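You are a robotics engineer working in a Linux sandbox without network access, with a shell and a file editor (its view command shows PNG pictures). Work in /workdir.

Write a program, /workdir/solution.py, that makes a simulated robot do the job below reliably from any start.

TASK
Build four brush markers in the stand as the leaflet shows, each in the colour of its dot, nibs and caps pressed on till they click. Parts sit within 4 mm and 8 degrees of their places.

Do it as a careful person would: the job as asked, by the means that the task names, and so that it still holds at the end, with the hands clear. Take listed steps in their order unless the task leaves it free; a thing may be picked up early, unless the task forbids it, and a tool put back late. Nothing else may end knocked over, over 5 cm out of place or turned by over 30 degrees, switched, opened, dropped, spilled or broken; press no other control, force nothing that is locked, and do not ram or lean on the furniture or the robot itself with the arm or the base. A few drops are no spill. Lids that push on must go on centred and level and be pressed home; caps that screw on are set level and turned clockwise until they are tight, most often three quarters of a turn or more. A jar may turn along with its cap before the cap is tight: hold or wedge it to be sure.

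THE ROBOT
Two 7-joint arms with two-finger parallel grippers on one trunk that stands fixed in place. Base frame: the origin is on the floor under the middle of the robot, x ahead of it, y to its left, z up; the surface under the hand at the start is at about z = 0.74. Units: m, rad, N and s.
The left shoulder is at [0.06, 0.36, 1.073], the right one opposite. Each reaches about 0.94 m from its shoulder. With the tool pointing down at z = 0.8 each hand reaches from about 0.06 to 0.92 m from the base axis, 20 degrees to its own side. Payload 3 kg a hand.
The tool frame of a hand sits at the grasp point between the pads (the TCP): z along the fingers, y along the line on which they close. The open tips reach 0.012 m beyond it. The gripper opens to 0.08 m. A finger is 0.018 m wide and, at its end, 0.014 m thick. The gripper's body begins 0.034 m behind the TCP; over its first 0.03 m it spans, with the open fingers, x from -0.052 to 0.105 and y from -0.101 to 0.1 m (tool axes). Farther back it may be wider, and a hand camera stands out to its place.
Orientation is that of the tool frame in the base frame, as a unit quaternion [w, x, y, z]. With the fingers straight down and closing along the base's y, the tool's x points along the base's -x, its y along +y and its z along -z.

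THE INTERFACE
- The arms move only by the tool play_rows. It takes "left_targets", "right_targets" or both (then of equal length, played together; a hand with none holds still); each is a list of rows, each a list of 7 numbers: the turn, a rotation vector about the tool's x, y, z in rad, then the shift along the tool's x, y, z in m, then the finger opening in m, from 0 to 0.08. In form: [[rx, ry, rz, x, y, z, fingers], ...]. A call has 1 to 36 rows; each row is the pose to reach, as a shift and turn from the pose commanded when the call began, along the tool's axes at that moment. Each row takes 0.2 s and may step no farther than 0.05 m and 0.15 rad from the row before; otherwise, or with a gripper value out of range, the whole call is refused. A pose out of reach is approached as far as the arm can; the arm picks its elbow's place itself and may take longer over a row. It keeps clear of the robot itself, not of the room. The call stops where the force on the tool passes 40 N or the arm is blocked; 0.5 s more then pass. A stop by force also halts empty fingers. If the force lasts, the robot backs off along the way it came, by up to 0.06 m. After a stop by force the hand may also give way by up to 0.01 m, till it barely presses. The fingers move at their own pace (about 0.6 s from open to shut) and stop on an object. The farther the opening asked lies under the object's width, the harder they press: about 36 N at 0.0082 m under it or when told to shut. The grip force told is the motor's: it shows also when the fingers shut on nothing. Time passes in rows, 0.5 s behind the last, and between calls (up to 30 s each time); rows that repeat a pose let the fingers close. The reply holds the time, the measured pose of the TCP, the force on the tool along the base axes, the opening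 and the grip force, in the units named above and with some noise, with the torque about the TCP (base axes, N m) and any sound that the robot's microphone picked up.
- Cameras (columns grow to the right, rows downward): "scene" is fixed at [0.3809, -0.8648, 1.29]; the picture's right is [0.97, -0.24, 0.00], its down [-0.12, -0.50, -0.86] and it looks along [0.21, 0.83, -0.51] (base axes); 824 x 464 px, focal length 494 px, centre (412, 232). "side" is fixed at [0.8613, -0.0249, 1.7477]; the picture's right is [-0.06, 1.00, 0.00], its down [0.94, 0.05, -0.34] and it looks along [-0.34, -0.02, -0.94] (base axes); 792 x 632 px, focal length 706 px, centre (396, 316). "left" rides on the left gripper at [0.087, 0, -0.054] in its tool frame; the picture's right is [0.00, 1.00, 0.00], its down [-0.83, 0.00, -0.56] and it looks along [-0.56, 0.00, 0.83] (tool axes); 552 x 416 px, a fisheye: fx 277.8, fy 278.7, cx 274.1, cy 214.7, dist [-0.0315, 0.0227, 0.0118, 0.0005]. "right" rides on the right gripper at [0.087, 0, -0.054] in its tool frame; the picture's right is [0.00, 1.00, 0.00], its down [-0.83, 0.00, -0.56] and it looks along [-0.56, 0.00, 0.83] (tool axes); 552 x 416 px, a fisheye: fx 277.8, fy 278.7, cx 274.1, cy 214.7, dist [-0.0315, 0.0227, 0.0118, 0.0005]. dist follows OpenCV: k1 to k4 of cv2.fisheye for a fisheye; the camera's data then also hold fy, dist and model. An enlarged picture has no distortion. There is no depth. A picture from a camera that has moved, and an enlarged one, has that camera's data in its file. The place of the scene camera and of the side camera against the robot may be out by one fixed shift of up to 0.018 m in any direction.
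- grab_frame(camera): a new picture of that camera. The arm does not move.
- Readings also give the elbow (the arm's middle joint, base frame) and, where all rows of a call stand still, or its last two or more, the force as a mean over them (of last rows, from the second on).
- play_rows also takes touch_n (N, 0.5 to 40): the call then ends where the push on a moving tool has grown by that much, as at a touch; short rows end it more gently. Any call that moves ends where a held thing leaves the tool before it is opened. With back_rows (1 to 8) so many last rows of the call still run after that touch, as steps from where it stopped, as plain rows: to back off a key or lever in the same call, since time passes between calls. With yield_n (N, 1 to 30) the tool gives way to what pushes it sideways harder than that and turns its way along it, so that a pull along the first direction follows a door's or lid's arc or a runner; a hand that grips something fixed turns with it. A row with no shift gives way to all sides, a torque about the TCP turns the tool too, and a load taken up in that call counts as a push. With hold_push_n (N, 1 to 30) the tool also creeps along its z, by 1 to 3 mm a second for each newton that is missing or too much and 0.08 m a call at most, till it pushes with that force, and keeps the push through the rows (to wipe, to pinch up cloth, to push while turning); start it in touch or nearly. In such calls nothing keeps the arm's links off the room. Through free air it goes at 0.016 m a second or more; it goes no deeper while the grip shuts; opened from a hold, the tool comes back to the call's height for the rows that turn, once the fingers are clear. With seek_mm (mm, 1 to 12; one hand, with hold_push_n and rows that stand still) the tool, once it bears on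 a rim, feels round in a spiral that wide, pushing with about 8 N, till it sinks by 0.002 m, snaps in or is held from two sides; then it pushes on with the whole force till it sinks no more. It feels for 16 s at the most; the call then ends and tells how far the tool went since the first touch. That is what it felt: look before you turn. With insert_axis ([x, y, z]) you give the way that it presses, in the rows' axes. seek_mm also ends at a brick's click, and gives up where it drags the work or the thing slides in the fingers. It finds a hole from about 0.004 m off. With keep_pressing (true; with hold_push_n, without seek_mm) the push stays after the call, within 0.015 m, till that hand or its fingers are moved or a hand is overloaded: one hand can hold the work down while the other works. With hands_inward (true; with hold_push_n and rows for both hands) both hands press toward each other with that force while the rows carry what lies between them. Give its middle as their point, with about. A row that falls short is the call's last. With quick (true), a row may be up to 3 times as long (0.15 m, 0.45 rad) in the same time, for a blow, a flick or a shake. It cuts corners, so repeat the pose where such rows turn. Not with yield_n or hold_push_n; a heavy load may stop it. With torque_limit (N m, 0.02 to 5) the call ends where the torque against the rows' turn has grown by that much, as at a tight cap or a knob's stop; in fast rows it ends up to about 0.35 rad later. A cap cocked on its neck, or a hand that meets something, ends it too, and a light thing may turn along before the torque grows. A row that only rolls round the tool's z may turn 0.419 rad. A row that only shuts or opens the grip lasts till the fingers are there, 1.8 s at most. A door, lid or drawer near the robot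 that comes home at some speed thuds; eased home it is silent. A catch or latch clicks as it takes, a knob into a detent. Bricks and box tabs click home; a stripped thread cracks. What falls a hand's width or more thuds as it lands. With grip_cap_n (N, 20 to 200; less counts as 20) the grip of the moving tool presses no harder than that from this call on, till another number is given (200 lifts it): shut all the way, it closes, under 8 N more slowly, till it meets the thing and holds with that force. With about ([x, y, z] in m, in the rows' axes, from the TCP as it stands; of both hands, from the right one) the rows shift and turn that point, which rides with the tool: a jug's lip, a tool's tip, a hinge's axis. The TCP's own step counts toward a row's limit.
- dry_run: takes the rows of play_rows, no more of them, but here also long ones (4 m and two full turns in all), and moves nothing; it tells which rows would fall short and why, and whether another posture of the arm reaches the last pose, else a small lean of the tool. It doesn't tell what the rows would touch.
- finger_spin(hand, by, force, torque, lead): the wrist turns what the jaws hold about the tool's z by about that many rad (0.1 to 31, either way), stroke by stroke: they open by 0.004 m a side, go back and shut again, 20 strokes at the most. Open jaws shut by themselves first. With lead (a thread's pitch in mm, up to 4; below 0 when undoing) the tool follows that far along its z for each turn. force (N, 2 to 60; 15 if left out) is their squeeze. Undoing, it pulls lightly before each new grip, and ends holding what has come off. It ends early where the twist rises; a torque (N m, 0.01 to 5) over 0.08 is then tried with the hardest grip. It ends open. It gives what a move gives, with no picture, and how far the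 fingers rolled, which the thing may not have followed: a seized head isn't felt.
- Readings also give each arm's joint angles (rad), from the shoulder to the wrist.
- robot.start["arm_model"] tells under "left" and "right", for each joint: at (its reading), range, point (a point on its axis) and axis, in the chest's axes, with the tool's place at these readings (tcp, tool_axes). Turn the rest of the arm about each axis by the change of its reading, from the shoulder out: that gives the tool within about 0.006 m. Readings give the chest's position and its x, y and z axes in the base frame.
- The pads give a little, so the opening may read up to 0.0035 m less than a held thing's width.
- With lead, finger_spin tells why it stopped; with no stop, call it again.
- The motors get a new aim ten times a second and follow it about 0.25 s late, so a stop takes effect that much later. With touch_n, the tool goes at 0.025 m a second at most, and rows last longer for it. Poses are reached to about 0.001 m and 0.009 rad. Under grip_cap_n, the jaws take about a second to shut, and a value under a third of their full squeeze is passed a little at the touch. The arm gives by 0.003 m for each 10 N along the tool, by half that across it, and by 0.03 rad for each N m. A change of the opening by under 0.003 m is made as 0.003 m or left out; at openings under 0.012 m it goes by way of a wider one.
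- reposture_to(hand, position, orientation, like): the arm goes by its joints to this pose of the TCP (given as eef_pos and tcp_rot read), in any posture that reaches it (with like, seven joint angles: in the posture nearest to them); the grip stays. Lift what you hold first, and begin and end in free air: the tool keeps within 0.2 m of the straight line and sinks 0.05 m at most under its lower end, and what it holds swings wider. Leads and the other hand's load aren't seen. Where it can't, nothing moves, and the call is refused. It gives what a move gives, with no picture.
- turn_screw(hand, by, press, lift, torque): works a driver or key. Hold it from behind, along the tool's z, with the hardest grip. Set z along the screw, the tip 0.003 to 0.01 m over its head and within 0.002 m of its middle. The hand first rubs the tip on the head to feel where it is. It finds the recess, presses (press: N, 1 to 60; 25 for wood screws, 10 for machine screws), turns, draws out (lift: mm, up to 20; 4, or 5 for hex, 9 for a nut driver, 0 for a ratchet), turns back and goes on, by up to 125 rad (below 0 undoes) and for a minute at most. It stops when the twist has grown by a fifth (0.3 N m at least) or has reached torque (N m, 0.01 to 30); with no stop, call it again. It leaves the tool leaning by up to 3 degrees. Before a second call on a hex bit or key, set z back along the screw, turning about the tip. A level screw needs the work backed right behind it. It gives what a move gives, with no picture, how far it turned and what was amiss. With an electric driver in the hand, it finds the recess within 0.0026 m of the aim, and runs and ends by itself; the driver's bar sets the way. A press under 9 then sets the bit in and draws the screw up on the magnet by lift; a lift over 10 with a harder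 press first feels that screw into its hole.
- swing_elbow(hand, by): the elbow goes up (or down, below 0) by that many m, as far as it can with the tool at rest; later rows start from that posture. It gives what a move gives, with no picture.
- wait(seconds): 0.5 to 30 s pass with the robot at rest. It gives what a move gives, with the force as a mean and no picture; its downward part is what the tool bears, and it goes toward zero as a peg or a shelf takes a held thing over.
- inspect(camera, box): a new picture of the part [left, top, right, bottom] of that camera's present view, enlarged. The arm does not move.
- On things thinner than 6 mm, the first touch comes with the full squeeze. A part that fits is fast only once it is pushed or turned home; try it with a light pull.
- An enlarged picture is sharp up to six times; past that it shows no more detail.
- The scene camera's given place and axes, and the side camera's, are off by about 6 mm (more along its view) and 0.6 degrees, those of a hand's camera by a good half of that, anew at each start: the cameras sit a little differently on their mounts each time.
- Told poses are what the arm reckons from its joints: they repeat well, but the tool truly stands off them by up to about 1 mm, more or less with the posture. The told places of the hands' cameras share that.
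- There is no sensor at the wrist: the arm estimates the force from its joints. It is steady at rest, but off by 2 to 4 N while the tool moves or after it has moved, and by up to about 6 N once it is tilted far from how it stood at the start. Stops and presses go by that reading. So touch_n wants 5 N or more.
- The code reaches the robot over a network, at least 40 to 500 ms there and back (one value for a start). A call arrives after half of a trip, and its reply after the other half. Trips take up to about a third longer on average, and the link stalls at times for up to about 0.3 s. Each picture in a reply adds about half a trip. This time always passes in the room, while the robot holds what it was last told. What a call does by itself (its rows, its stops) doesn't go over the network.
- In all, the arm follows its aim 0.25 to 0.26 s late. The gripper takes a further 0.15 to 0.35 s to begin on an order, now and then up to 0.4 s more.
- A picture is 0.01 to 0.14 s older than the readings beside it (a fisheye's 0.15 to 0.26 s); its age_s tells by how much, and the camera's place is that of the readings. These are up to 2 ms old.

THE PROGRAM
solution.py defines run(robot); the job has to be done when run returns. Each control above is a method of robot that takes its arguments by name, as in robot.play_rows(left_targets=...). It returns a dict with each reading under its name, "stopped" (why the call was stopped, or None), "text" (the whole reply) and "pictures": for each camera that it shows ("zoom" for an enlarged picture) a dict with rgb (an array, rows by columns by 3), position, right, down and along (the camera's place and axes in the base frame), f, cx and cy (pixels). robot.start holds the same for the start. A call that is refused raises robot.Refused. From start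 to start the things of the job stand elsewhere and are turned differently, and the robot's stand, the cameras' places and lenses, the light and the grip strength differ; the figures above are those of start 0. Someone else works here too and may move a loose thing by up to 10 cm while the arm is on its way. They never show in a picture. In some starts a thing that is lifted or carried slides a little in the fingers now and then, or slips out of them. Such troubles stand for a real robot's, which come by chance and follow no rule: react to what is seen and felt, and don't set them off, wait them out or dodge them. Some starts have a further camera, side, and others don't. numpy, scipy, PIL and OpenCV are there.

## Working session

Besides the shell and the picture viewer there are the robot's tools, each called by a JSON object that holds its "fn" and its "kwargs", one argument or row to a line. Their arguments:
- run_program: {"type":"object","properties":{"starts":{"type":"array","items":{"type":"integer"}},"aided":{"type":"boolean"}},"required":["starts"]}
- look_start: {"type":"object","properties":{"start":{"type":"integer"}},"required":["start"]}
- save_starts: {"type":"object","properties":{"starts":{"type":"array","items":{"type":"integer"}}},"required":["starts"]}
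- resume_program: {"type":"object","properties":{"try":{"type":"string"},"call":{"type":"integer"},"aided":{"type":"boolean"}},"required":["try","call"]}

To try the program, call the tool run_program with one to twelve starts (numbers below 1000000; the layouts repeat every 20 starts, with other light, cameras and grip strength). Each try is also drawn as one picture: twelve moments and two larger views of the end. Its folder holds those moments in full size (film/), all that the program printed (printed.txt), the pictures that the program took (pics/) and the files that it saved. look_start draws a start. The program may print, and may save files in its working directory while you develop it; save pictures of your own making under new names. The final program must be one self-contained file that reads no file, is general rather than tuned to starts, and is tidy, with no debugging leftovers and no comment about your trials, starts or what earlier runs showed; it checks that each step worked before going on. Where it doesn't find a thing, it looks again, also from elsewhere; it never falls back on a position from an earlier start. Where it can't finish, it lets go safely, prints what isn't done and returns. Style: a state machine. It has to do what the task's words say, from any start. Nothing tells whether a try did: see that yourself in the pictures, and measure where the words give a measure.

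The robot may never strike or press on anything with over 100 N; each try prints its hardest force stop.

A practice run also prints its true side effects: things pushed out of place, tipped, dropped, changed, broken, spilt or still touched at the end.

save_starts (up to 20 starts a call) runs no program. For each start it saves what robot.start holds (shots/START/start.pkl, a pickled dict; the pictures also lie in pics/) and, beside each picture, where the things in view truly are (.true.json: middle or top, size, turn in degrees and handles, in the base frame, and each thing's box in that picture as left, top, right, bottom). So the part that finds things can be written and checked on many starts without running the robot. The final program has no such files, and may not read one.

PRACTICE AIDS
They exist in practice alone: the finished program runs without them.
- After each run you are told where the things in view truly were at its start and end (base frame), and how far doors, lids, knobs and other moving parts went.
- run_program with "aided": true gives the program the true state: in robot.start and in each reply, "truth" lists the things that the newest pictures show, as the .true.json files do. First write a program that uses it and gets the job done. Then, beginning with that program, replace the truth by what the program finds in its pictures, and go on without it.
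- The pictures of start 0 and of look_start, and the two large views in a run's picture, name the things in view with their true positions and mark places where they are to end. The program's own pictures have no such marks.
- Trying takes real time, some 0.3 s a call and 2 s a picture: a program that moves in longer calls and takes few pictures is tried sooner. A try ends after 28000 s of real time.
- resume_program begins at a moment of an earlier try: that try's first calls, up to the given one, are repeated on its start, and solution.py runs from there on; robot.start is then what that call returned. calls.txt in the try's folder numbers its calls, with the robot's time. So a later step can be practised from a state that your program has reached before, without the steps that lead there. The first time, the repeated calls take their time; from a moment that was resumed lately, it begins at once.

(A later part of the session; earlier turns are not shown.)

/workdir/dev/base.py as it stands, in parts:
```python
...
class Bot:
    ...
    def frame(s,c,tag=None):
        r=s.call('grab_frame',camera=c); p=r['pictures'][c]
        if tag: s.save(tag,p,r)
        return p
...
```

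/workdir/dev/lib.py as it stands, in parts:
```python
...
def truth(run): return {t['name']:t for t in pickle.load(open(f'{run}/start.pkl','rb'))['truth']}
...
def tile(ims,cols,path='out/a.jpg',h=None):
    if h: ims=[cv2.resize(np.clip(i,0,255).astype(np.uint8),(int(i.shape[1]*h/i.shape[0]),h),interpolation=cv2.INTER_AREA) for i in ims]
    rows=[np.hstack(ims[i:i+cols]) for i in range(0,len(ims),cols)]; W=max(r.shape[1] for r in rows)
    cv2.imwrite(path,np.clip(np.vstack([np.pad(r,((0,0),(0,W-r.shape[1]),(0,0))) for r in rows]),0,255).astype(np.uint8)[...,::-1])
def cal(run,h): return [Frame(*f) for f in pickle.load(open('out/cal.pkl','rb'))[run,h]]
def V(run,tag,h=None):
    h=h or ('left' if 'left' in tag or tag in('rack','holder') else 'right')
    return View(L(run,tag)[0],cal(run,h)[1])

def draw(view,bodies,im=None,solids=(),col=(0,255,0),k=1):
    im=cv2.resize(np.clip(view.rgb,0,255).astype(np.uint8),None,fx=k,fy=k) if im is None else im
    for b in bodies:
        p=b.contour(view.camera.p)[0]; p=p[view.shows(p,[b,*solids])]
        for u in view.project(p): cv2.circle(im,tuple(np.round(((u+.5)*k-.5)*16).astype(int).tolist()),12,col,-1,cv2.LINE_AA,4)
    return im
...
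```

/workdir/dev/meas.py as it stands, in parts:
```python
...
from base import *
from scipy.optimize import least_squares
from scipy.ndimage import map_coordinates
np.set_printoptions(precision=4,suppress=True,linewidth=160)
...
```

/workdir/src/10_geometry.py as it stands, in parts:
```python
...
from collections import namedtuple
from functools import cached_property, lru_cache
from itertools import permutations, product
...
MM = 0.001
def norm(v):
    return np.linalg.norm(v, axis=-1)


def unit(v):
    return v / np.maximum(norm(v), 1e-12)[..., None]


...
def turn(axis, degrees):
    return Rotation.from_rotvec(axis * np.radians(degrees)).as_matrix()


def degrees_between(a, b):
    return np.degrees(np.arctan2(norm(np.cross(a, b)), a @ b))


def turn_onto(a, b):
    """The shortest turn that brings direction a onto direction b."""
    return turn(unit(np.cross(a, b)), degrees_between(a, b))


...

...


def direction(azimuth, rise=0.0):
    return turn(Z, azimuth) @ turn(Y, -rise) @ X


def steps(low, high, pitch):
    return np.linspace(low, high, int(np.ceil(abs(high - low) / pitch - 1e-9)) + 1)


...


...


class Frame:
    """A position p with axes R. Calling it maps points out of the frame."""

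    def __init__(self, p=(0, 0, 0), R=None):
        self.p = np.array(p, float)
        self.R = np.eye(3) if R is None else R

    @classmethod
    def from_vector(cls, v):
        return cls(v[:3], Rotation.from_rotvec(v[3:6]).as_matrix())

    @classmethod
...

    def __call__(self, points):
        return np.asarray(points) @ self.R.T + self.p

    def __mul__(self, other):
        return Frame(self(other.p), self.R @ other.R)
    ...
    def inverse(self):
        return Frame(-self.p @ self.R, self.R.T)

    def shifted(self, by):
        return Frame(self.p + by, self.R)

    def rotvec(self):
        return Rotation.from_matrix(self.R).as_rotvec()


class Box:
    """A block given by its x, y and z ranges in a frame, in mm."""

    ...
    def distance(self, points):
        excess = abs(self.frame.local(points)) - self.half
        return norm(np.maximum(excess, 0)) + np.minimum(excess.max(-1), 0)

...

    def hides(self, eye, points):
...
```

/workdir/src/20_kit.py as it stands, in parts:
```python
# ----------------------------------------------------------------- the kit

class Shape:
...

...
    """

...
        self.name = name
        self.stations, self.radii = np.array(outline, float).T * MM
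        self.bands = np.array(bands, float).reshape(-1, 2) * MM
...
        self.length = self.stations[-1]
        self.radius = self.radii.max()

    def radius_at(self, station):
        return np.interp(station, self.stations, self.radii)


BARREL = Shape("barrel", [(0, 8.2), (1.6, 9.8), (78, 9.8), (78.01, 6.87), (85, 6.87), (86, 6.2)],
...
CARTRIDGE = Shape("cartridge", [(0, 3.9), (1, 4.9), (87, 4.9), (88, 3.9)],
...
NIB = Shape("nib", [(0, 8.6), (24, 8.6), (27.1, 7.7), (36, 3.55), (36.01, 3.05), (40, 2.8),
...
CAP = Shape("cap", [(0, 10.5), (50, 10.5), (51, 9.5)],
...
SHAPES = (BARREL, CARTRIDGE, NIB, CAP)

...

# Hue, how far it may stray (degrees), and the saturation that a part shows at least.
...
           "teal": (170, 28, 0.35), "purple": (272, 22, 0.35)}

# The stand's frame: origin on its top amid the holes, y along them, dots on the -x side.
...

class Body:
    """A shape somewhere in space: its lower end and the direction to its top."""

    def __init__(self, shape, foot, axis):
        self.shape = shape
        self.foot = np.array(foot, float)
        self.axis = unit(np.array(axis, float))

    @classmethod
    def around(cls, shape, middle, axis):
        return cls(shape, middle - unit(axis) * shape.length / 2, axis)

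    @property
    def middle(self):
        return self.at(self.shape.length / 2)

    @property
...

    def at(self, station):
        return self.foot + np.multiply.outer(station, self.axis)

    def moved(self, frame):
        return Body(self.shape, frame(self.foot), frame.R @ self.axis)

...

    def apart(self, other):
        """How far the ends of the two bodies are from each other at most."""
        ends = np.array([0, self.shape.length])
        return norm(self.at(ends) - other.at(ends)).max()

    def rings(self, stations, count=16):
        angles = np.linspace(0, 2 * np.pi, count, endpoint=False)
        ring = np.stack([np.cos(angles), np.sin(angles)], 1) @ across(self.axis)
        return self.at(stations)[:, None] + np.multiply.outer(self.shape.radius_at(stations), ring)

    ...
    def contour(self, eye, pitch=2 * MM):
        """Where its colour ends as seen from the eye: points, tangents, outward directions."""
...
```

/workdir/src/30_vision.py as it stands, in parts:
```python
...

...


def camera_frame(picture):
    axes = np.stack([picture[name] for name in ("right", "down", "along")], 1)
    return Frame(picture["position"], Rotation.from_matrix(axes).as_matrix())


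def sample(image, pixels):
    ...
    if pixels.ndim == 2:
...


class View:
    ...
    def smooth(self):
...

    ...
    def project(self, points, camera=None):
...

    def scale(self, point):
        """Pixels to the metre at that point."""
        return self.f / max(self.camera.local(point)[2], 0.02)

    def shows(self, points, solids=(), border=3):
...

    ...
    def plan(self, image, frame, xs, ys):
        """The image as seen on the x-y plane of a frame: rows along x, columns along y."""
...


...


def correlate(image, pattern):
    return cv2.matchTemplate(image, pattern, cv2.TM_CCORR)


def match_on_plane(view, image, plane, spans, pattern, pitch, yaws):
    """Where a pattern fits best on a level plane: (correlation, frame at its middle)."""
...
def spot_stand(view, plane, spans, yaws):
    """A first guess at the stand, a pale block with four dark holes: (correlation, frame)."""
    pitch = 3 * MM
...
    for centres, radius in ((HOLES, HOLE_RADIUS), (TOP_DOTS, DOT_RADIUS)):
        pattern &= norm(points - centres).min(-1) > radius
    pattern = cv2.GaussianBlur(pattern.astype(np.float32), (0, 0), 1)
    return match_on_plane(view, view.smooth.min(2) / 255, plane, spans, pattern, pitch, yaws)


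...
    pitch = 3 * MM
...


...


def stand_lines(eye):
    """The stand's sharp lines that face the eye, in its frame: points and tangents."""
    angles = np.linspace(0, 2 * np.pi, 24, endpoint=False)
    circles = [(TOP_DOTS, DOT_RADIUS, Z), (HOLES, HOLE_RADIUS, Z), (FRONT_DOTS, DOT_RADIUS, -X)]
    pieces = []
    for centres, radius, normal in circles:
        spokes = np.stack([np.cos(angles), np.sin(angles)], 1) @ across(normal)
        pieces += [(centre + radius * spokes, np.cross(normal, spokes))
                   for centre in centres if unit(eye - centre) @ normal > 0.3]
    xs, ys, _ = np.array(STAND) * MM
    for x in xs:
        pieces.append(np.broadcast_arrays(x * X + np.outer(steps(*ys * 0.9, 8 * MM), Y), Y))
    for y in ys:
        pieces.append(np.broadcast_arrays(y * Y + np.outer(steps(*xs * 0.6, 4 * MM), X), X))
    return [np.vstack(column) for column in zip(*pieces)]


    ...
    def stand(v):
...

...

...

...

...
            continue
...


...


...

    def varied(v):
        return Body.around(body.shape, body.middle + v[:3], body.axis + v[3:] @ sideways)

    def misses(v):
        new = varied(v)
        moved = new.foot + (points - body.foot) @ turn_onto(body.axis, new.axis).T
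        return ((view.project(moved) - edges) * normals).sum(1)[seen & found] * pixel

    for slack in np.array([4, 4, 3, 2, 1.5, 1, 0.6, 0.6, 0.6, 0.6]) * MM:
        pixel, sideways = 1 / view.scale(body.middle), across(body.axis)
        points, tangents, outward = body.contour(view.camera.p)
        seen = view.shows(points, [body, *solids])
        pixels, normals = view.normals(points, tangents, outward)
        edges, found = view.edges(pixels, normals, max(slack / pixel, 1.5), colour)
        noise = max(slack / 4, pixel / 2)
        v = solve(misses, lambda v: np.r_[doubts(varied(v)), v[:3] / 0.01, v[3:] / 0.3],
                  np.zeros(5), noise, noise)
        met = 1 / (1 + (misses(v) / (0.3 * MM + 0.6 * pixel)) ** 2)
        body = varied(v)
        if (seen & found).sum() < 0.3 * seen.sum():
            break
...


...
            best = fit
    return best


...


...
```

```bash
cd /workdir
python3 - <<'EOF'
s=open('src/10_geometry.py').read()
s=s.replace('from scipy.optimize import least_squares\n','').replace('import cached_property','import cached_property, lru_cache')
s=s.replace('''def direction(''','''def square_to(axis, v):
    """The direction nearest to v that is at right angles to the axis."""
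    return unit(v - axis * (v @ axis))


def direction(''')
s=s.replace('''class Frame:''','''def grid(xs, ys, zs=(0,)):
    return np.stack(np.meshgrid(xs, ys, zs, indexing="ij"), -1)


def either_way(*sizes):
    return [0] + [sign * size for size in sizes for sign in (1, -1)]


class Frame:''')
s=s.replace('''    def __call__(self, points):''','''    @classmethod
    def about(cls, point, R):
        return cls(point - R @ point, R)

    def __call__(self, points):''')
s=s.replace('''
    def toward(self, other, share):
        step = self.inverse() * other
        return self * Frame.from_vector(np.r_[step.p, step.rotvec()] * share)
''','')
s=s.replace('''    def corners(self):
        return self.frame(np.array(list(product((-1, 1), repeat=3))) * self.half)
''','''    def surface(self, pitch):
        points = grid(*(steps(-half, half, pitch) for half in self.half))
        return self.frame(points[(abs(points) >= self.half).any(-1)])
''')
open('src/10_geometry.py','w').write(s)

s=open('src/20_kit.py').read()
a=s.index('class Body')
head='''# ----------------------------------------------------------------- the kit

class Shape:
    """A turned part, given in mm. Stations run along its axis, from the end that goes down.

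    outline: (station, radius) pairs     bands: the stations of its white rings
    seat: its lower end over the stand   stroke: how far it slides in or on
    grips: the stations to hold it by    drop: how far it may sink home by itself
    """

    def __init__(self, name, outline, bands, seat, stroke, grips, drop):
        self.name = name
        self.stations, self.radii = np.array(outline, float).T * MM
        self.bands = np.array(bands, float).reshape(-1, 2) * MM
        self.grips = np.array(grips) * MM
        self.seat, self.stroke, self.drop = seat * MM, stroke * MM, drop * MM
        self.clicks = not drop
        self.length = self.stations[-1]
        self.radius = self.radii.max()

    def radius_at(self, station):
        return np.interp(station, self.stations, self.radii)


BARREL = Shape("barrel", [(0, 8.2), (1.6, 9.8), (78, 9.8), (78.01, 6.87), (85, 6.87), (86, 6.2)],
               bands=[(66, 70), (72, 73)], seat=-36, stroke=36, grips=(50, 47, 60, 70), drop=26)
CARTRIDGE = Shape("cartridge", [(0, 3.9), (1, 4.9), (87, 4.9), (88, 3.9)],
                  bands=[(4, 8), (80, 84)], seat=-24, stroke=74, grips=(78, 68, 58), drop=40)
NIB = Shape("nib", [(0, 8.6), (24, 8.6), (27.1, 7.7), (36, 3.55), (36.01, 3.05), (40, 2.8),
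                    (44, 1.7), (47, 0.3)], bands=[], seat=42, stroke=22, grips=(20, 23), drop=0)
CAP = Shape("cap", [(0, 10.5), (50, 10.5), (51, 9.5)],
            bands=[(1, 5)], seat=42, stroke=47, grips=(29, 36, 22), drop=0)
SHAPES = (BARREL, CARTRIDGE, NIB, CAP)

Part = namedtuple("Part", "shape colour")

# Hue, how far it may stray (degrees), and the saturation that a part shows at least.
COLOURS = {"pink": (335, 22, 0.3), "yellow": (52, 14, 0.58),
           "teal": (170, 28, 0.35), "purple": (272, 22, 0.35)}

# The stand's frame: origin on its top amid the holes, y along them, dots on the -x side.
HOLES = np.outer([-1.5, -0.5, 0.5, 1.5], Y) * 58 * MM
HOLE_RADIUS = 11.4 * MM
DOT_RADIUS = 8 * MM
TOP_DOTS = HOLES - 30 * MM * X
FRONT_DOTS = HOLES - 43 * MM * X - 22.4 * MM * Z
SLOTS = np.array([(52, 185 + 44 * i, -40) for i in range(5)]) * MM
BOARD_TOP = -44 * MM
TABLE_TOP = -56 * MM

# The board and what is built onto it, as blocks in the stand's frame (mm).
STAND = ((-43, 27), (-125, 125), (-44, 0))
TABLE = ((-2000, 2000), (-2000, 2000), (-300, -56))
BOARD = ((-248, 121), (-400, 400), (-100, -44))
HOLDER = ((37, 67), (165, 381), (-44, -18))
RAILS = [((x - 4, x + 4), (166, 384), (-44, -36)) for x in (-123, -68)]
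CHOCKS = [((x - 4, x + 4), (175, 368), (-36, -27)) for x in (-123, -68)]
STRIPS = [((-83, -53), (-372, -172), (-44, -40)), ((17, 47), (-372, -180), (-44, -40))]
PEGS = [((x - r, x + r), (y - r, y + r), (-40, -31))
        for x, r, last in ((-68, 6, -190), (32, 7, -195)) for y in (-355, -300, -245, last)]
NEXT_WORKPLACE = ((45, 500), (-1500, -525), (-56, 10))
FIXTURES = [TABLE, BOARD, STAND, HOLDER, *RAILS, *CHOCKS, *STRIPS, *PEGS, NEXT_WORKPLACE]
LEAFLET_WIDTH, LEAFLET_HEIGHT, LEAFLET_LEAN = 415, 305, 30


'''
s=head+s[a:]
s=s.replace('''    def apart(self, other):''','''    def shifted(self, by):
        return Body(self.shape, self.foot + by, self.axis)

    def motion_to(self, other):
        """The motion with the least turn that brings this body into the other's place."""
        R = turn_onto(self.axis, other.axis)
        return Frame(other.foot - R @ self.foot, R)

    def apart(self, other):''')
s=s.replace('''    def at(self, station):''','''    @property
    def upright(self):
        return abs(self.axis[2]) > 0.9

    def at(self, station):''')
open('src/20_kit.py','w').write(s)

s=open('src/30_vision.py').read()
s=s.replace('''        grid = np.stack(np.meshgrid(xs, ys, [0], indexing="ij"), -1)[:, :, 0]
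        return sample(image, self.project(frame(grid)))''','''        return sample(image, self.project(frame(grid(xs, ys)[:, :, 0])))''')
s=s.replace('''    grid = np.stack(np.meshgrid(np.arange(-18, 19), np.arange(-46, 47), [0], indexing="ij"), -1)
    grid = grid[:, :, 0] * pitch
    pattern = Box(Frame(), *STAND).distance(grid) <= 0''','''    points = grid(np.arange(-18, 19), np.arange(-46, 47)) * pitch
    pattern = Box(Frame(), *STAND).distance(points[:, :, 0]) <= 0''').replace('norm(grid[:, :, None] - centres)','norm(points - centres)')
s=s.replace('''    _, guess = spot_stand(view, guess, (0.09, 0.17), (-3, 0, 3))

''','')
s=s.replace('''def stand_lines(eye):''','''def spot_leaflet(view, stand):
    """The leaflet's lower edge, where white paper meets the wood: (correlation, frame)."""
    pitch = 3 * MM
    x, y, _ = np.moveaxis(grid(np.arange(-7, 8), np.arange(-82, 83))[:, :, 0] * pitch, -1, 0)
    pattern = ((x > 0) & (abs(y) < LEAFLET_WIDTH * MM / 2)).astype(np.float32)
    paleness = view.smooth.min(2) / (view.smooth.max(2) + 10)
    return match_on_plane(view, paleness, stand * Frame([0.26, 0, TABLE_TOP]), (0.13, 0.45),
                          pattern, pitch, range(-25, 26))


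def read_dots(views, stand):
    """The colours of the dots, hole by hole."""
    shades = np.mean([sample(view.smooth, view.project(stand(TOP_DOTS))) for view in views], 0)
    hues = cv2.cvtColor(shades[None], cv2.COLOR_RGB2HSV)[0, :, 0]
    return max(permutations(COLOURS), key=lambda order: sum(
        np.cos(np.radians(hue - COLOURS[colour][0])) for hue, colour in zip(hues, order)))


def stand_lines(eye):''')
s=s.replace('''def fit_body(view, body, colour, doubts, solids=()):
    """Fits a body's contour to a view; doubts(body) tells how unlikely a place is.

    Gives the body and how well its contour was met, from 0 to 1.
    """
''','''def spot_bodies(view, likeness, plane, shapes):
    """For each patch of colour on a level plane, the bodies that could cover it, best first."""
    pitch, half = 1.5 * MM, 34
    xs, ys = np.arange(-0.28, 0.34, pitch), np.arange(-0.66, 0.46, pitch)
    plan = cv2.morphologyEx(view.plan(likeness, plane, xs, ys), cv2.MORPH_CLOSE, np.ones((5, 5)))
    count, labels, stats, centres = cv2.connectedComponentsWithStats(np.uint8(plan > 0.45))
    eye = plane.local(view.camera.p)

    def cover(patch, body):
        rays = body.rings(body.shape.stations).reshape(-1, 3) - eye
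        shadow = eye - rays * eye[2] / np.minimum(rays[:, 2:], -0.01) - body.middle
        pattern = np.zeros((2 * half + 1,) * 2, np.float32)
        fill_hull(pattern, shadow[:, 1::-1] / pitch + half, 1)
        _, score, _, (column, row) = cv2.minMaxLoc(correlate(patch, pattern))
        return score, body.shifted(np.array([row - half, column - half, 0]) * pitch).moved(plane)

    for label in range(1, count):
        if not 200 < stats[label, cv2.CC_STAT_AREA] * (pitch / MM) ** 2 < 7000:
            continue
        spot = np.r_[[xs[0], ys[0]] + centres[label, ::-1] * pitch, 0]
        patch = cv2.getRectSubPix(np.float32(labels == label) - 0.4, (4 * half + 1,) * 2,
                                  tuple(centres[label]))
        guesses = []
        for shape in shapes:
            lying = [cover(patch, Body.around(shape, spot, axis)) for axis in COMPASS]
            best = np.argmax([score for score, _ in lying])
            guesses += [lying[best], lying[best - len(COMPASS) // 2]]
            guesses += [cover(patch, Body.around(shape, spot + Z * (shape.length / 2 - 9 * MM), axis))
                        for axis in (Z, -Z)]
        guesses.sort(key=lambda guess: -guess[0])
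        yield [body for score, body in guesses if score > 0.7 * guesses[0][0]]


def near(guess, reach, angle):
    """Doubts that keep a body near a guess."""
    return lambda body: np.r_[(body.middle - guess.middle) / reach, (body.axis - guess.axis) / angle]


def fit_body(view, body, colour, solids):
    """Fits a body's contour to a view. Gives how well it was met, from 0 to 1, and the body."""
    doubts = near(body, 5 * MM, 0.04) if body.upright else near(body, 15 * MM, 0.4)

''')
s=s.replace('''    return body, met.sum() / max(seen.sum(), 0.3 * len(seen))
''','''    return met.sum() / max(seen.sum(), 0.3 * len(seen)), body


def best_fit(view, guesses, colour, solids):
    """The best fit from several guesses; a later one has to be clearly better."""
    best = (0, None)
    for guess in guesses:
        fit = fit_body(view, guess, colour, solids)
        if fit[0] > best[0] + 0.02:
            best = fit
    return best


def tipped(body, eye, angles=(0, 25, -25)):
    """The body tipped toward the eye and away from it, which looks much the same."""
    hinge = unit(np.cross(body.axis, eye - body.middle))
    return [body.moved(Frame.about(body.middle, turn(hinge, angle))) for angle in angles]
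''')
s=s.replace('''def correlate(image, pattern):''','''def fill_hull(image, pixels, value):
    corners = np.clip(pixels, -9999, 9999).reshape(-1, 2).round().astype(np.int32)
    cv2.fillConvexPoly(image, cv2.convexHull(corners), value)


def correlate(image, pattern):''')
s=s.replace('''def camera_frame(picture):''','''SURE = 0.6      # how well a contour has to be met for a thing to count as seen
COMPASS = [direction(azimuth) for azimuth in range(0, 360, 10)]


def camera_frame(picture):''')
a=s.index('    def cast(self'); b=s.index('    def scale(self'); s=s[:a]+s[b:]
open('src/30_vision.py','w').write(s)
EOF
cat > src/40_scene.py <<'EOF'
# --------------------------------------------------------------- the scene

class Scene:
    """What has been seen of the workplace."""

    def __init__(self):
        self.stand = None
        self.leaflet = None
        self.dots = tuple(COLOURS)
        self.loose = {}
        self.mounted = set()
        self.spare_slots = list(SLOTS)

    def fixtures(self):
        """The blocks to keep off, the leaflet last. What hasn't been seen gets a wide berth."""
        if not self.stand:
            return [Box(Frame(), (250, 2000), (-2000, 2000), (0, 990))]
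        edge = self.leaflet or self.stand * Frame([0.14, 0, TABLE_TOP])
        half = LEAFLET_WIDTH / 2 + 3 if self.leaflet else 450
        sheet = Box(edge * Frame(R=turn(Y, LEAFLET_LEAN)), (-4, 120), (-half, half),
                    (0, LEAFLET_HEIGHT))
        return [Box(self.stand, *ranges) for ranges in FIXTURES] + [sheet]

    def seat(self, part):
        hole = self.stand(HOLES[self.dots.index(part.colour)])
        return Body(part.shape, hole + part.shape.seat * Z, Z)

    def bodies(self):
        return {**self.loose, **{part: self.seat(part) for part in self.mounted}}

    def solids(self, but=None):
        spares = [Body(CARTRIDGE, self.stand(slot), Z) for slot in self.spare_slots if self.stand]
        return self.fixtures() + spares + [body for part, body in self.bodies().items() if part != but]

    def in_sight(self, view, body, solids):
        """Whether the view shows enough of the body, and enough from the side, to judge it."""
        if abs(unit(body.middle - view.camera.p) @ body.axis) > 0.88:
            return False
        points = body.contour(view.camera.p)[0]
        return view.shows(points).mean() > 0.7 and view.shows(points, solids).mean() > 0.25

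    def settled(self, body, eye):
        """A lying body moved a little along the line of sight, so that it rests on something."""
        if abs(body.axis[2]) > 0.6:
            return body
        body = Body.around(body.shape, body.middle, body.axis * [1, 1, abs(body.axis[2]) > 0.06])
        stations = steps(0, body.shape.length, 2 * MM)
        keel = body.at(stations) - np.outer(body.shape.radius_at(stations), square_to(body.axis, Z))
        ray = body.middle - eye
        doubt = 0.018 * abs(ray[2]) + MM
        gaps = [np.inf]
        for box in self.fixtures()[:-1]:
            local = box.frame.local(keel)
            gaps.extend(local[(abs(local[:, :2]) < box.half[:2]).all(1), 2] - box.half[2])
        gap = min(gap for gap in gaps if gap > -doubt)
        return body.shifted(ray * gap / abs(ray[2])) if gap < doubt else body

    def update(self, view):
        """Takes in what a view shows of the loose parts. Gives the parts that it showed."""
        seen, unsure = set(), set()
        for part, body in list(self.loose.items()):
            if self.in_sight(view, body, self.solids(part)):
                guesses = [body] if body.upright else tipped(body, view.camera.p)
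                (seen if self.accept(view, guesses, part.colour) else unsure).add(part)
        for colour in COLOURS:
            while part := self.discover(view, colour, seen, unsure - seen):
                seen.add(part)
        for part in unsure - seen:
            if coloured(view, view.likeness(part.colour), self.loose[part]) < 0.2:
                del self.loose[part]
        return seen

    def discover(self, view, colour, seen, unsure):
        """Looks for one more part where the view shows a colour that nothing known explains."""
        shapes = [shape for shape in SHAPES if Part(shape, colour) not in seen | self.mounted]
        likeness = view.likeness(colour).copy()
        known = [body.surface() for part, body in self.bodies().items()
                 if part.colour == colour and part not in unsure]
        known += [self.stand(dot + 1.2 * DOT_RADIUS * np.array(COMPASS)[:, order])
                  for dots, order in ((TOP_DOTS, [0, 1, 2]), (FRONT_DOTS, [2, 1, 0])) for dot in dots]
        for points in known:
            if view.shows(points).any():
                fill_hull(likeness, view.project(points), 0)
        places = [Body(shape, self.stand(hole + shape.seat * Z), Z) for shape in shapes for hole in HOLES]
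        places += [Body(CARTRIDGE, slot, Z) for slot in self.stand(SLOTS) if CARTRIDGE in shapes]
        groups = [[body for body in places if coloured(view, likeness, body) > 0.35]]
        groups += spot_bodies(view, likeness, self.stand.shifted((BOARD_TOP + 9 * MM) * Z), shapes)
        for guesses in groups:
            guesses = [body for body in guesses if self.in_sight(view, body, self.fixtures())]
            if part := self.accept(view, guesses, colour):
                return part
        return None

    def accept(self, view, guesses, colour):
        """Notes the best fit from these guesses if it is good enough, and gives its part."""
        others = [body for part, body in self.bodies().items()
                  if part.colour != colour or part in self.mounted]
        support, body = best_fit(view, guesses, colour, self.fixtures() + others)
        if support < SURE:
            return None
        part = Part(body.shape, colour)
        self.loose[part] = self.settled(body, view.camera.p)
        self.spare_slots = [slot for slot in self.spare_slots
                            if norm(self.stand(slot) - body.foot) > 10 * MM]
        return part


EOF
cat >> src/30_vision.py <<'EOF'
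def coloured(view, likeness, body):
    """The share of a body's picture that has the colour."""
    return sample(likeness, view.project(body.surface())).mean()


EOF
sed -i 's/        c=b.corners()/        c=b.frame(np.array(list(product((-1,1),repeat=3)))*b.half)/' dev/lib.py
cat > dev/t12.py <<'EOF'
exec(open('dev/lib.py').read())
import sys
_bf=best_fit; LOG=[]
def best_fit(*a):
    r=_bf(*a)
    if r[1] is not None: LOG.append(f'{a[2][:2]}.{r[1].shape.name[:3]}:{r[0]:.2f}')
    return r
ims=[]
for s in (5,6,9,14):
    run=f'runs/007_start{s}'; T=truth(run); sc=Scene(); sc.stand=cal(run,'left')[0]
    sc.dots=read_dots([V(run,f'cal_left{i}') for i in range(4) if os.path.exists(f'{run}/cal_left{i}.pkl')],sc.stand); print(s,sc.dots)
    sc.leaflet=sc.stand*Frame([.2,.06,TABLE_TOP])
    for tag in ('survey_left0','holder','survey_right0','survey_right1'):
        v=V(run,tag); t=time.time(); LOG.clear(); sc.stand=cal(run,'right' if 'right' in tag else 'left')[0]; seen=sc.update(v); print('  ',tag,round(time.time()-t,1),len(seen),' '.join(LOG))
        ims.append(draw(v,sc.loose.values()))
    out=[]
    for n,t in T.items():
        c,_,k=n.split(); b=[b for p,b in sc.loose.items() if p.colour==c and p.shape.name==k]
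        if not b: out.append(f'{n} MISSING')
        elif norm(b[0].middle-t['centre'])>.0025 or abs(degrees_between(b[0].axis,Z)-t['tilt'])>4: out.append(f"{n} {((b[0].middle-t['centre'])*1e3).round(1)} {degrees_between(b[0].axis,Z)-t['tilt']:.0f}")
    print('  ',out,len(sc.spare_slots))
tile(ims,4,h=400)
EOF
python3 dev/t12.py
```

```text
5 ('purple', 'teal', 'yellow', 'pink')
   survey_left0 4.2 4 pi.cap:0.94 pi.nib:0.43 ye.nib:0.64 ye.car:0.37 te.cap:0.51 te.cap:0.70 te.nib:0.62 pu.cap:0.45
   holder 2.4 3 pi.nib:0.75 pi.car:0.66 ye.car:0.89 te.car:0.18 te.nib:0.13 pu.car:0.50 pu.nib:0.14
   survey_right0 4.6 6 te.cap:0.51 pi.cap:0.81 pi.nib:0.94 ye.nib:0.23 ye.cap:0.71 ye.nib:0.23 ye.nib:0.89 te.nib:0.85 te.cap:0.57 pu.nib:0.63 pu.cap:0.27
   survey_right1 1.5 6 pi.cap:0.90 ye.nib:0.87 te.nib:0.71 pi.nib:0.94 ye.cap:0.82 pu.nib:0.03 pu.nib:0.64 pu.cap:0.26
   ['pink marker barrel MISSING', 'pink ink cartridge [ 5.5 -1.8  4.7] 0', 'yellow marker barrel MISSING', 'yellow ink cartridge [ 1.6  1.2 -1.8] 2', 'teal marker barrel MISSING', 'teal ink cartridge MISSING', 'purple marker barrel MISSING', 'purple ink cartridge MISSING', 'pink brush nib [ 0.   3.3 -0.9] 0', 'pink marker cap [-1.  3. -2.] 0', 'yellow brush nib [-1.   2.7 -1.3] -33', 'yellow marker cap [-1.7  2.8 -2.8] -4', 'teal brush nib [-0.8  1.8  0.5] -11', 'teal marker cap [  1.5  -2.3 -13.1] 0', 'purple brush nib [-158.5   39.6   19.9] -9', 'purple marker cap MISSING'] 3
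6 ('purple', 'teal', 'yellow', 'pink')
   survey_left0 3.3 4 pi.bar:0.77 pi.nib:0.75 ye.nib:0.54 ye.nib:0.65 ye.car:0.36 te.bar:0.70 pu.cap:0.41
   holder 1.8 2 pi.car:0.80 ye.car:0.89 te.nib:0.24 te.nib:0.13 pu.car:0.41 pu.nib:0.12
   survey_right0 3.9 6 pi.nib:0.98 pi.cap:0.70 ye.nib:0.70 ye.cap:0.22 te.cap:0.74 te.nib:0.70 pu.nib:0.57 pu.nib:0.68 pu.cap:0.50
   survey_right1 1.4 4 ye.nib:0.56 pi.cap:0.89 te.cap:0.49 te.nib:0.89 pu.nib:0.97 te.cap:0.60 pu.cap:0.54
   ['pink marker barrel [ 1.5  2.1 -0.2] 0', 'yellow marker barrel MISSING', 'yellow ink cartridge [2.2 1.4 0.1] 2', 'teal marker barrel [ 0.8  3.1 -3.3] 6', 'teal ink cartridge MISSING', 'purple marker barrel MISSING', 'purple ink cartridge MISSING', 'pink brush nib [ 0.6  0.5 -0.9] -5', 'pink marker cap [-0.5  1.1 -9.9] -3', 'yellow brush nib [-0.2 -1.   2.7] -5', 'yellow marker cap MISSING', 'teal brush nib [ 1.  -0.6 -1.2] -6', 'purple marker cap MISSING'] 3
9 ('purple', 'teal', 'yellow', 'pink')
   survey_left0 3.3 4 pi.bar:0.81 ye.bar:0.48 ye.cap:0.64 ye.bar:0.48 te.nib:0.73 te.cap:0.35 pu.nib:0.45 pu.cap:0.62 pu.nib:0.49
   holder 1.4 3 pi.car:0.90 ye.car:0.90 te.car:0.82 pu.car:0.45 pu.nib:0.15
   survey_right0 2.4 7 ye.cap:0.62 te.nib:0.94 pu.cap:0.58 pi.nib:0.91 pi.cap:0.76 ye.nib:0.87 ye.car:0.50 te.cap:0.62 pu.nib:0.73 pu.cap:0.46
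   survey_right1 1.4 5 ye.cap:0.65 pu.cap:0.78 pi.nib:0.90 ye.nib:0.94 te.cap:0.60 pu.nib:0.85 te.nib:0.57
   ['pink ink cartridge [ 2.2 -2.  -0.7] 2', 'yellow marker barrel MISSING', 'yellow ink cartridge [ 2.6  1.1 -0.8] 2', 'teal marker barrel MISSING', 'teal ink cartridge [ 2.8 -3.3 -1.5] 1', 'purple marker barrel MISSING', 'purple ink cartridge MISSING', 'pink brush nib [-0.1 -1.2  4.1] -8', 'pink marker cap [-1.1 -0.2  1.8] -87', 'yellow brush nib [ 0.3 -1.2  0.2] -7', 'yellow marker cap [ 2.3 -6.8  8.4] -31', 'teal brush nib [0.8 0.9 0.8] -4', 'teal marker cap [-0.6 -1.3 -2.3] -57', 'purple brush nib [-0.5 -1.6  2.7] -5', 'purple marker cap [ 1.7  0.1 -3. ] -4'] 2
14 ('purple', 'teal', 'yellow', 'pink')
   survey_left0 2.9 3 pi.cap:0.96 ye.cap:0.93 ye.nib:0.51 te.cap:0.86 te.nib:0.44 pu.nib:0.49
   holder 1.5 3 pi.car:0.87 ye.car:0.89 te.car:0.73 pu.car:0.44
   survey_right0 2.7 6 te.cap:0.62 te.car:0.85 pi.nib:0.04 pi.nib:0.63 pi.cap:0.23 ye.nib:0.32 ye.nib:0.64 ye.car:0.20 te.nib:0.79 pu.nib:0.81 pu.cap:0.43
   survey_right1 1.4 5 pi.nib:0.67 ye.nib:0.90 te.nib:0.87 pu.nib:0.61 pi.cap:0.42 ye.cap:0.67 pu.cap:0.54
   ['pink marker barrel MISSING', 'pink ink cartridge [ 3.9 -1.1 -1. ] 3', 'yellow marker barrel MISSING', 'yellow ink cartridge [ 3.6  1.8 -1.4] 2', 'teal marker barrel MISSING', 'teal ink cartridge [ 4.9  4.  -7.1] 0', 'purple marker barrel MISSING', 'purple ink cartridge MISSING', 'pink brush nib [371.2 -72.8  19.2] -16', 'pink marker cap [-313.2  504.4  -20.4] 0', 'yellow brush nib [ 1.  -0.9  0.9] -24', 'yellow marker cap [-21.4 -36.1  43.5] -21', 'teal brush nib [-0.4 -0.1 -1.5] -37', 'purple brush nib [ 4.3  1.6 16.5] 17', 'purple marker cap MISSING'] 2
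```

```bash
cd /workdir; cat > dev/t13.py <<'EOF'
exec(open('dev/lib.py').read())
run='runs/007_start5'; F=cal(run,'left')[0]; v=V(run,'survey_left0')
G=[]
for c in COLOURS:
    for g in spot_bodies(v,v.likeness(c),F.shifted((BOARD_TOP+9*MM)*Z),SHAPES): G.append((g[0],c))
lk=np.stack([sum(v.likeness(c) for c in COLOURS)*255]*3,-1)
k=3; cr=lambda im:im[170*k:400*k,210*k:450*k]
h=V(run,'holder'); lk2=np.stack([sum(h.likeness(c) for c in COLOURS)*255]*3,-1)
tile([cr(draw(v,[g for g,c in G],k=k)),cr(draw(v,[fit_body(v,g,c,[])[1] for g,c in G],k=k)),cr(cv2.resize(lk,None,fx=k,fy=k)),lk2],4,h=450)
print([(c,g.shape.name,round(fit_body(v,g,c,[])[0],2)) for g,c in G])
EOF
python3 dev/t13.py
```

```text
Traceback (most recent call last):
  File "/workdir/dev/t13.py", line 5, in <module>
    for g in spot_bodies(v,v.likeness(c),F.shifted((BOARD_TOP+9*MM)*Z),SHAPES): G.append((g[0],c))
                                                                                          ~^^^
IndexError: list index out of range
```

View /workdir/out/a.jpg

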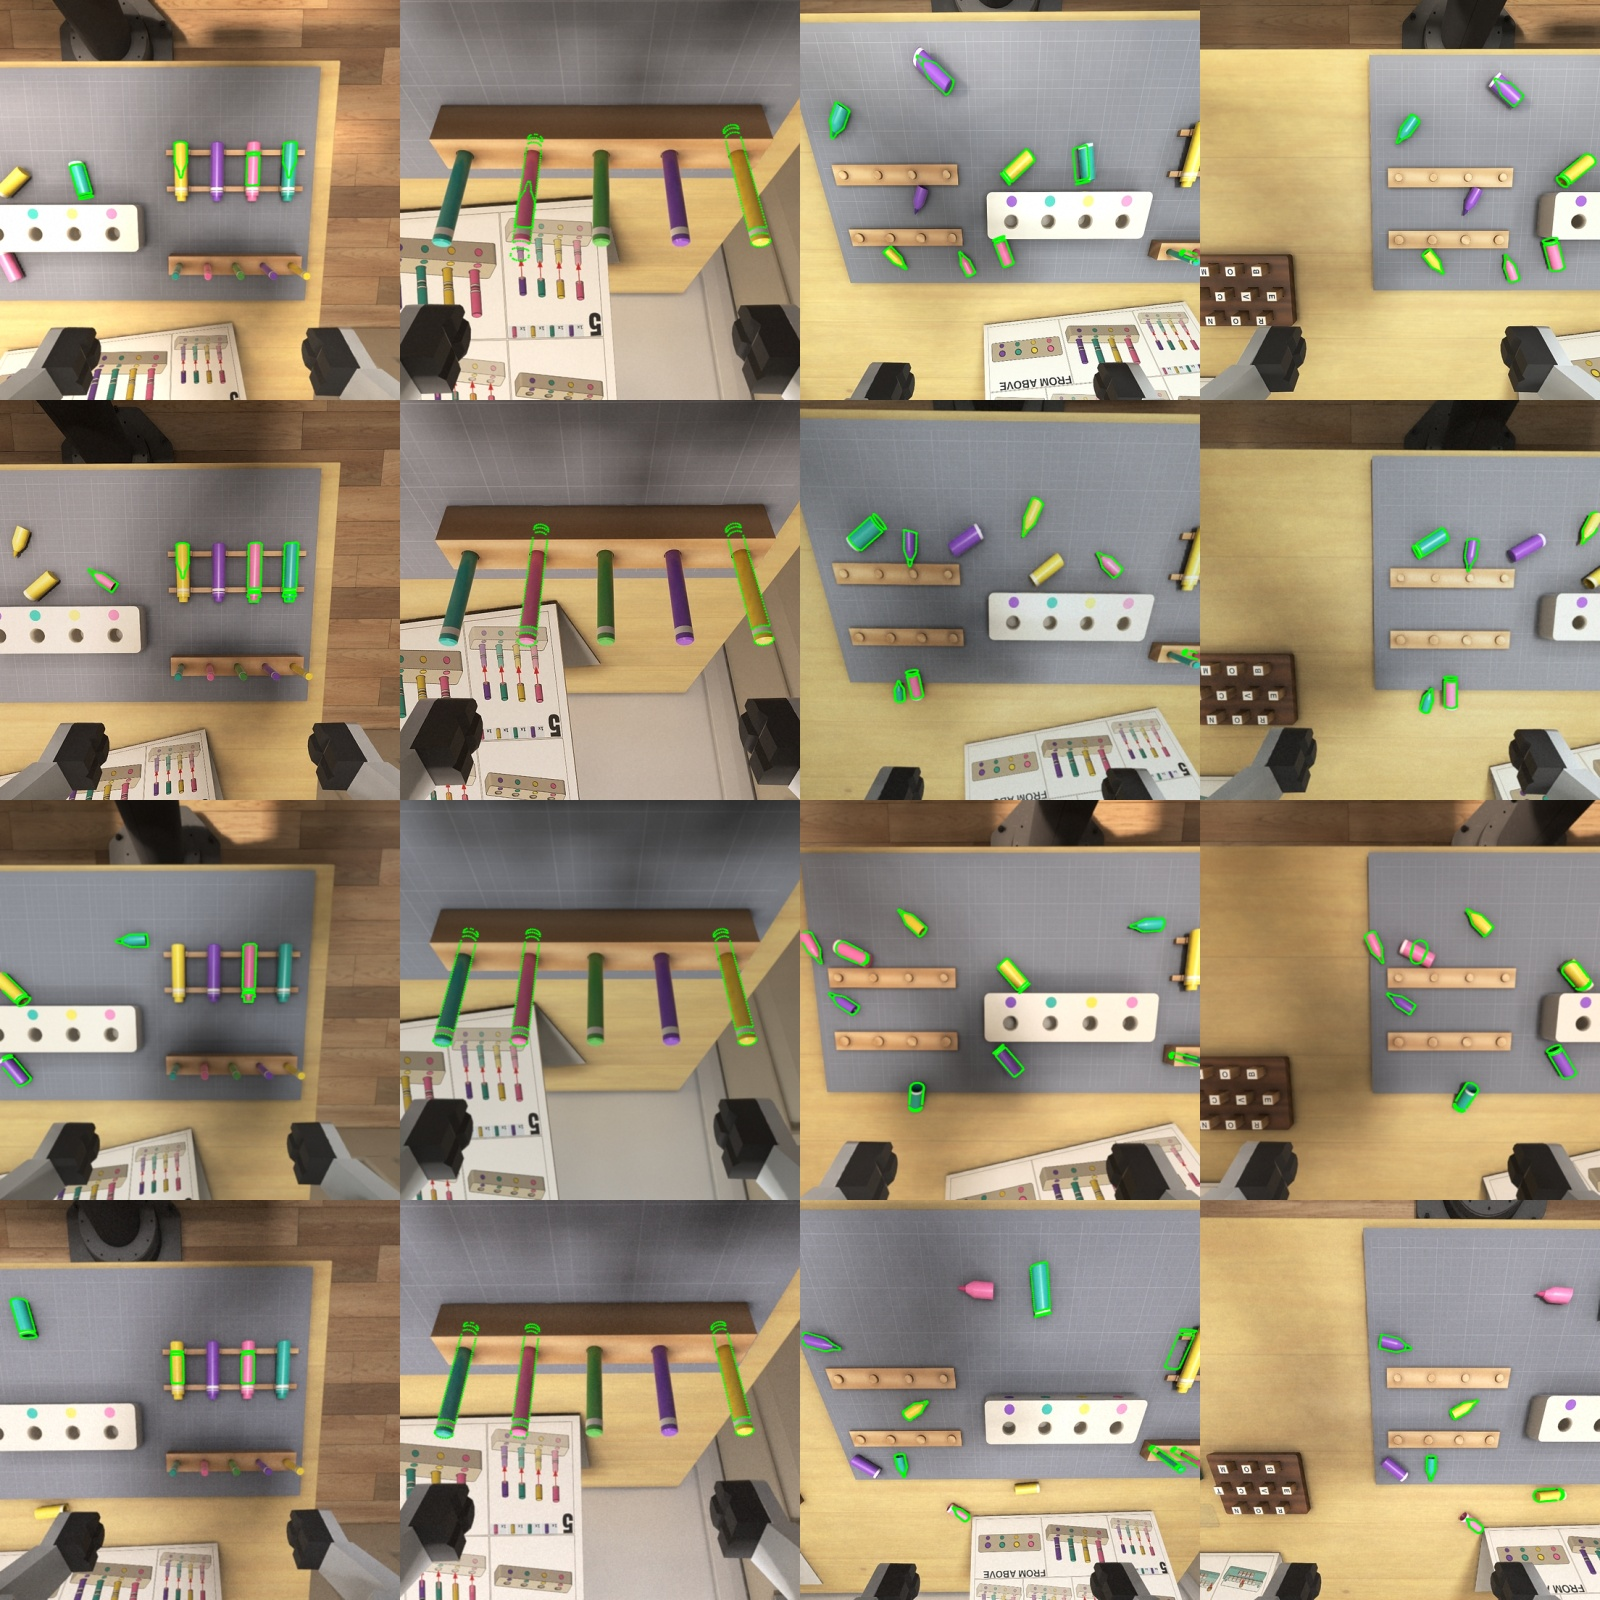

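```bash
cd /workdir; sed -i 's/: G.append((g\[0\],c))/: G+=[(b,c) for b in g[:1]]/' dev/t13.py; python3 dev/t13.py
```

```text
[('pink', 'barrel', np.float64(0.75)), ('pink', 'nib', np.float64(0.41)), ('pink', 'cartridge', np.float64(0.51)), ('yellow', 'cap', np.float64(0.55)), ('yellow', 'nib', np.float64(0.41)), ('yellow', 'nib', np.float64(0.36)), ('teal', 'cap', np.float64(0.53)), ('teal', 'cap', np.float64(0.56)), ('teal', 'nib', np.float64(0.55)), ('purple', 'cap', np.float64(0.41)), ('purple', 'cartridge', np.float64(0.53))]
```

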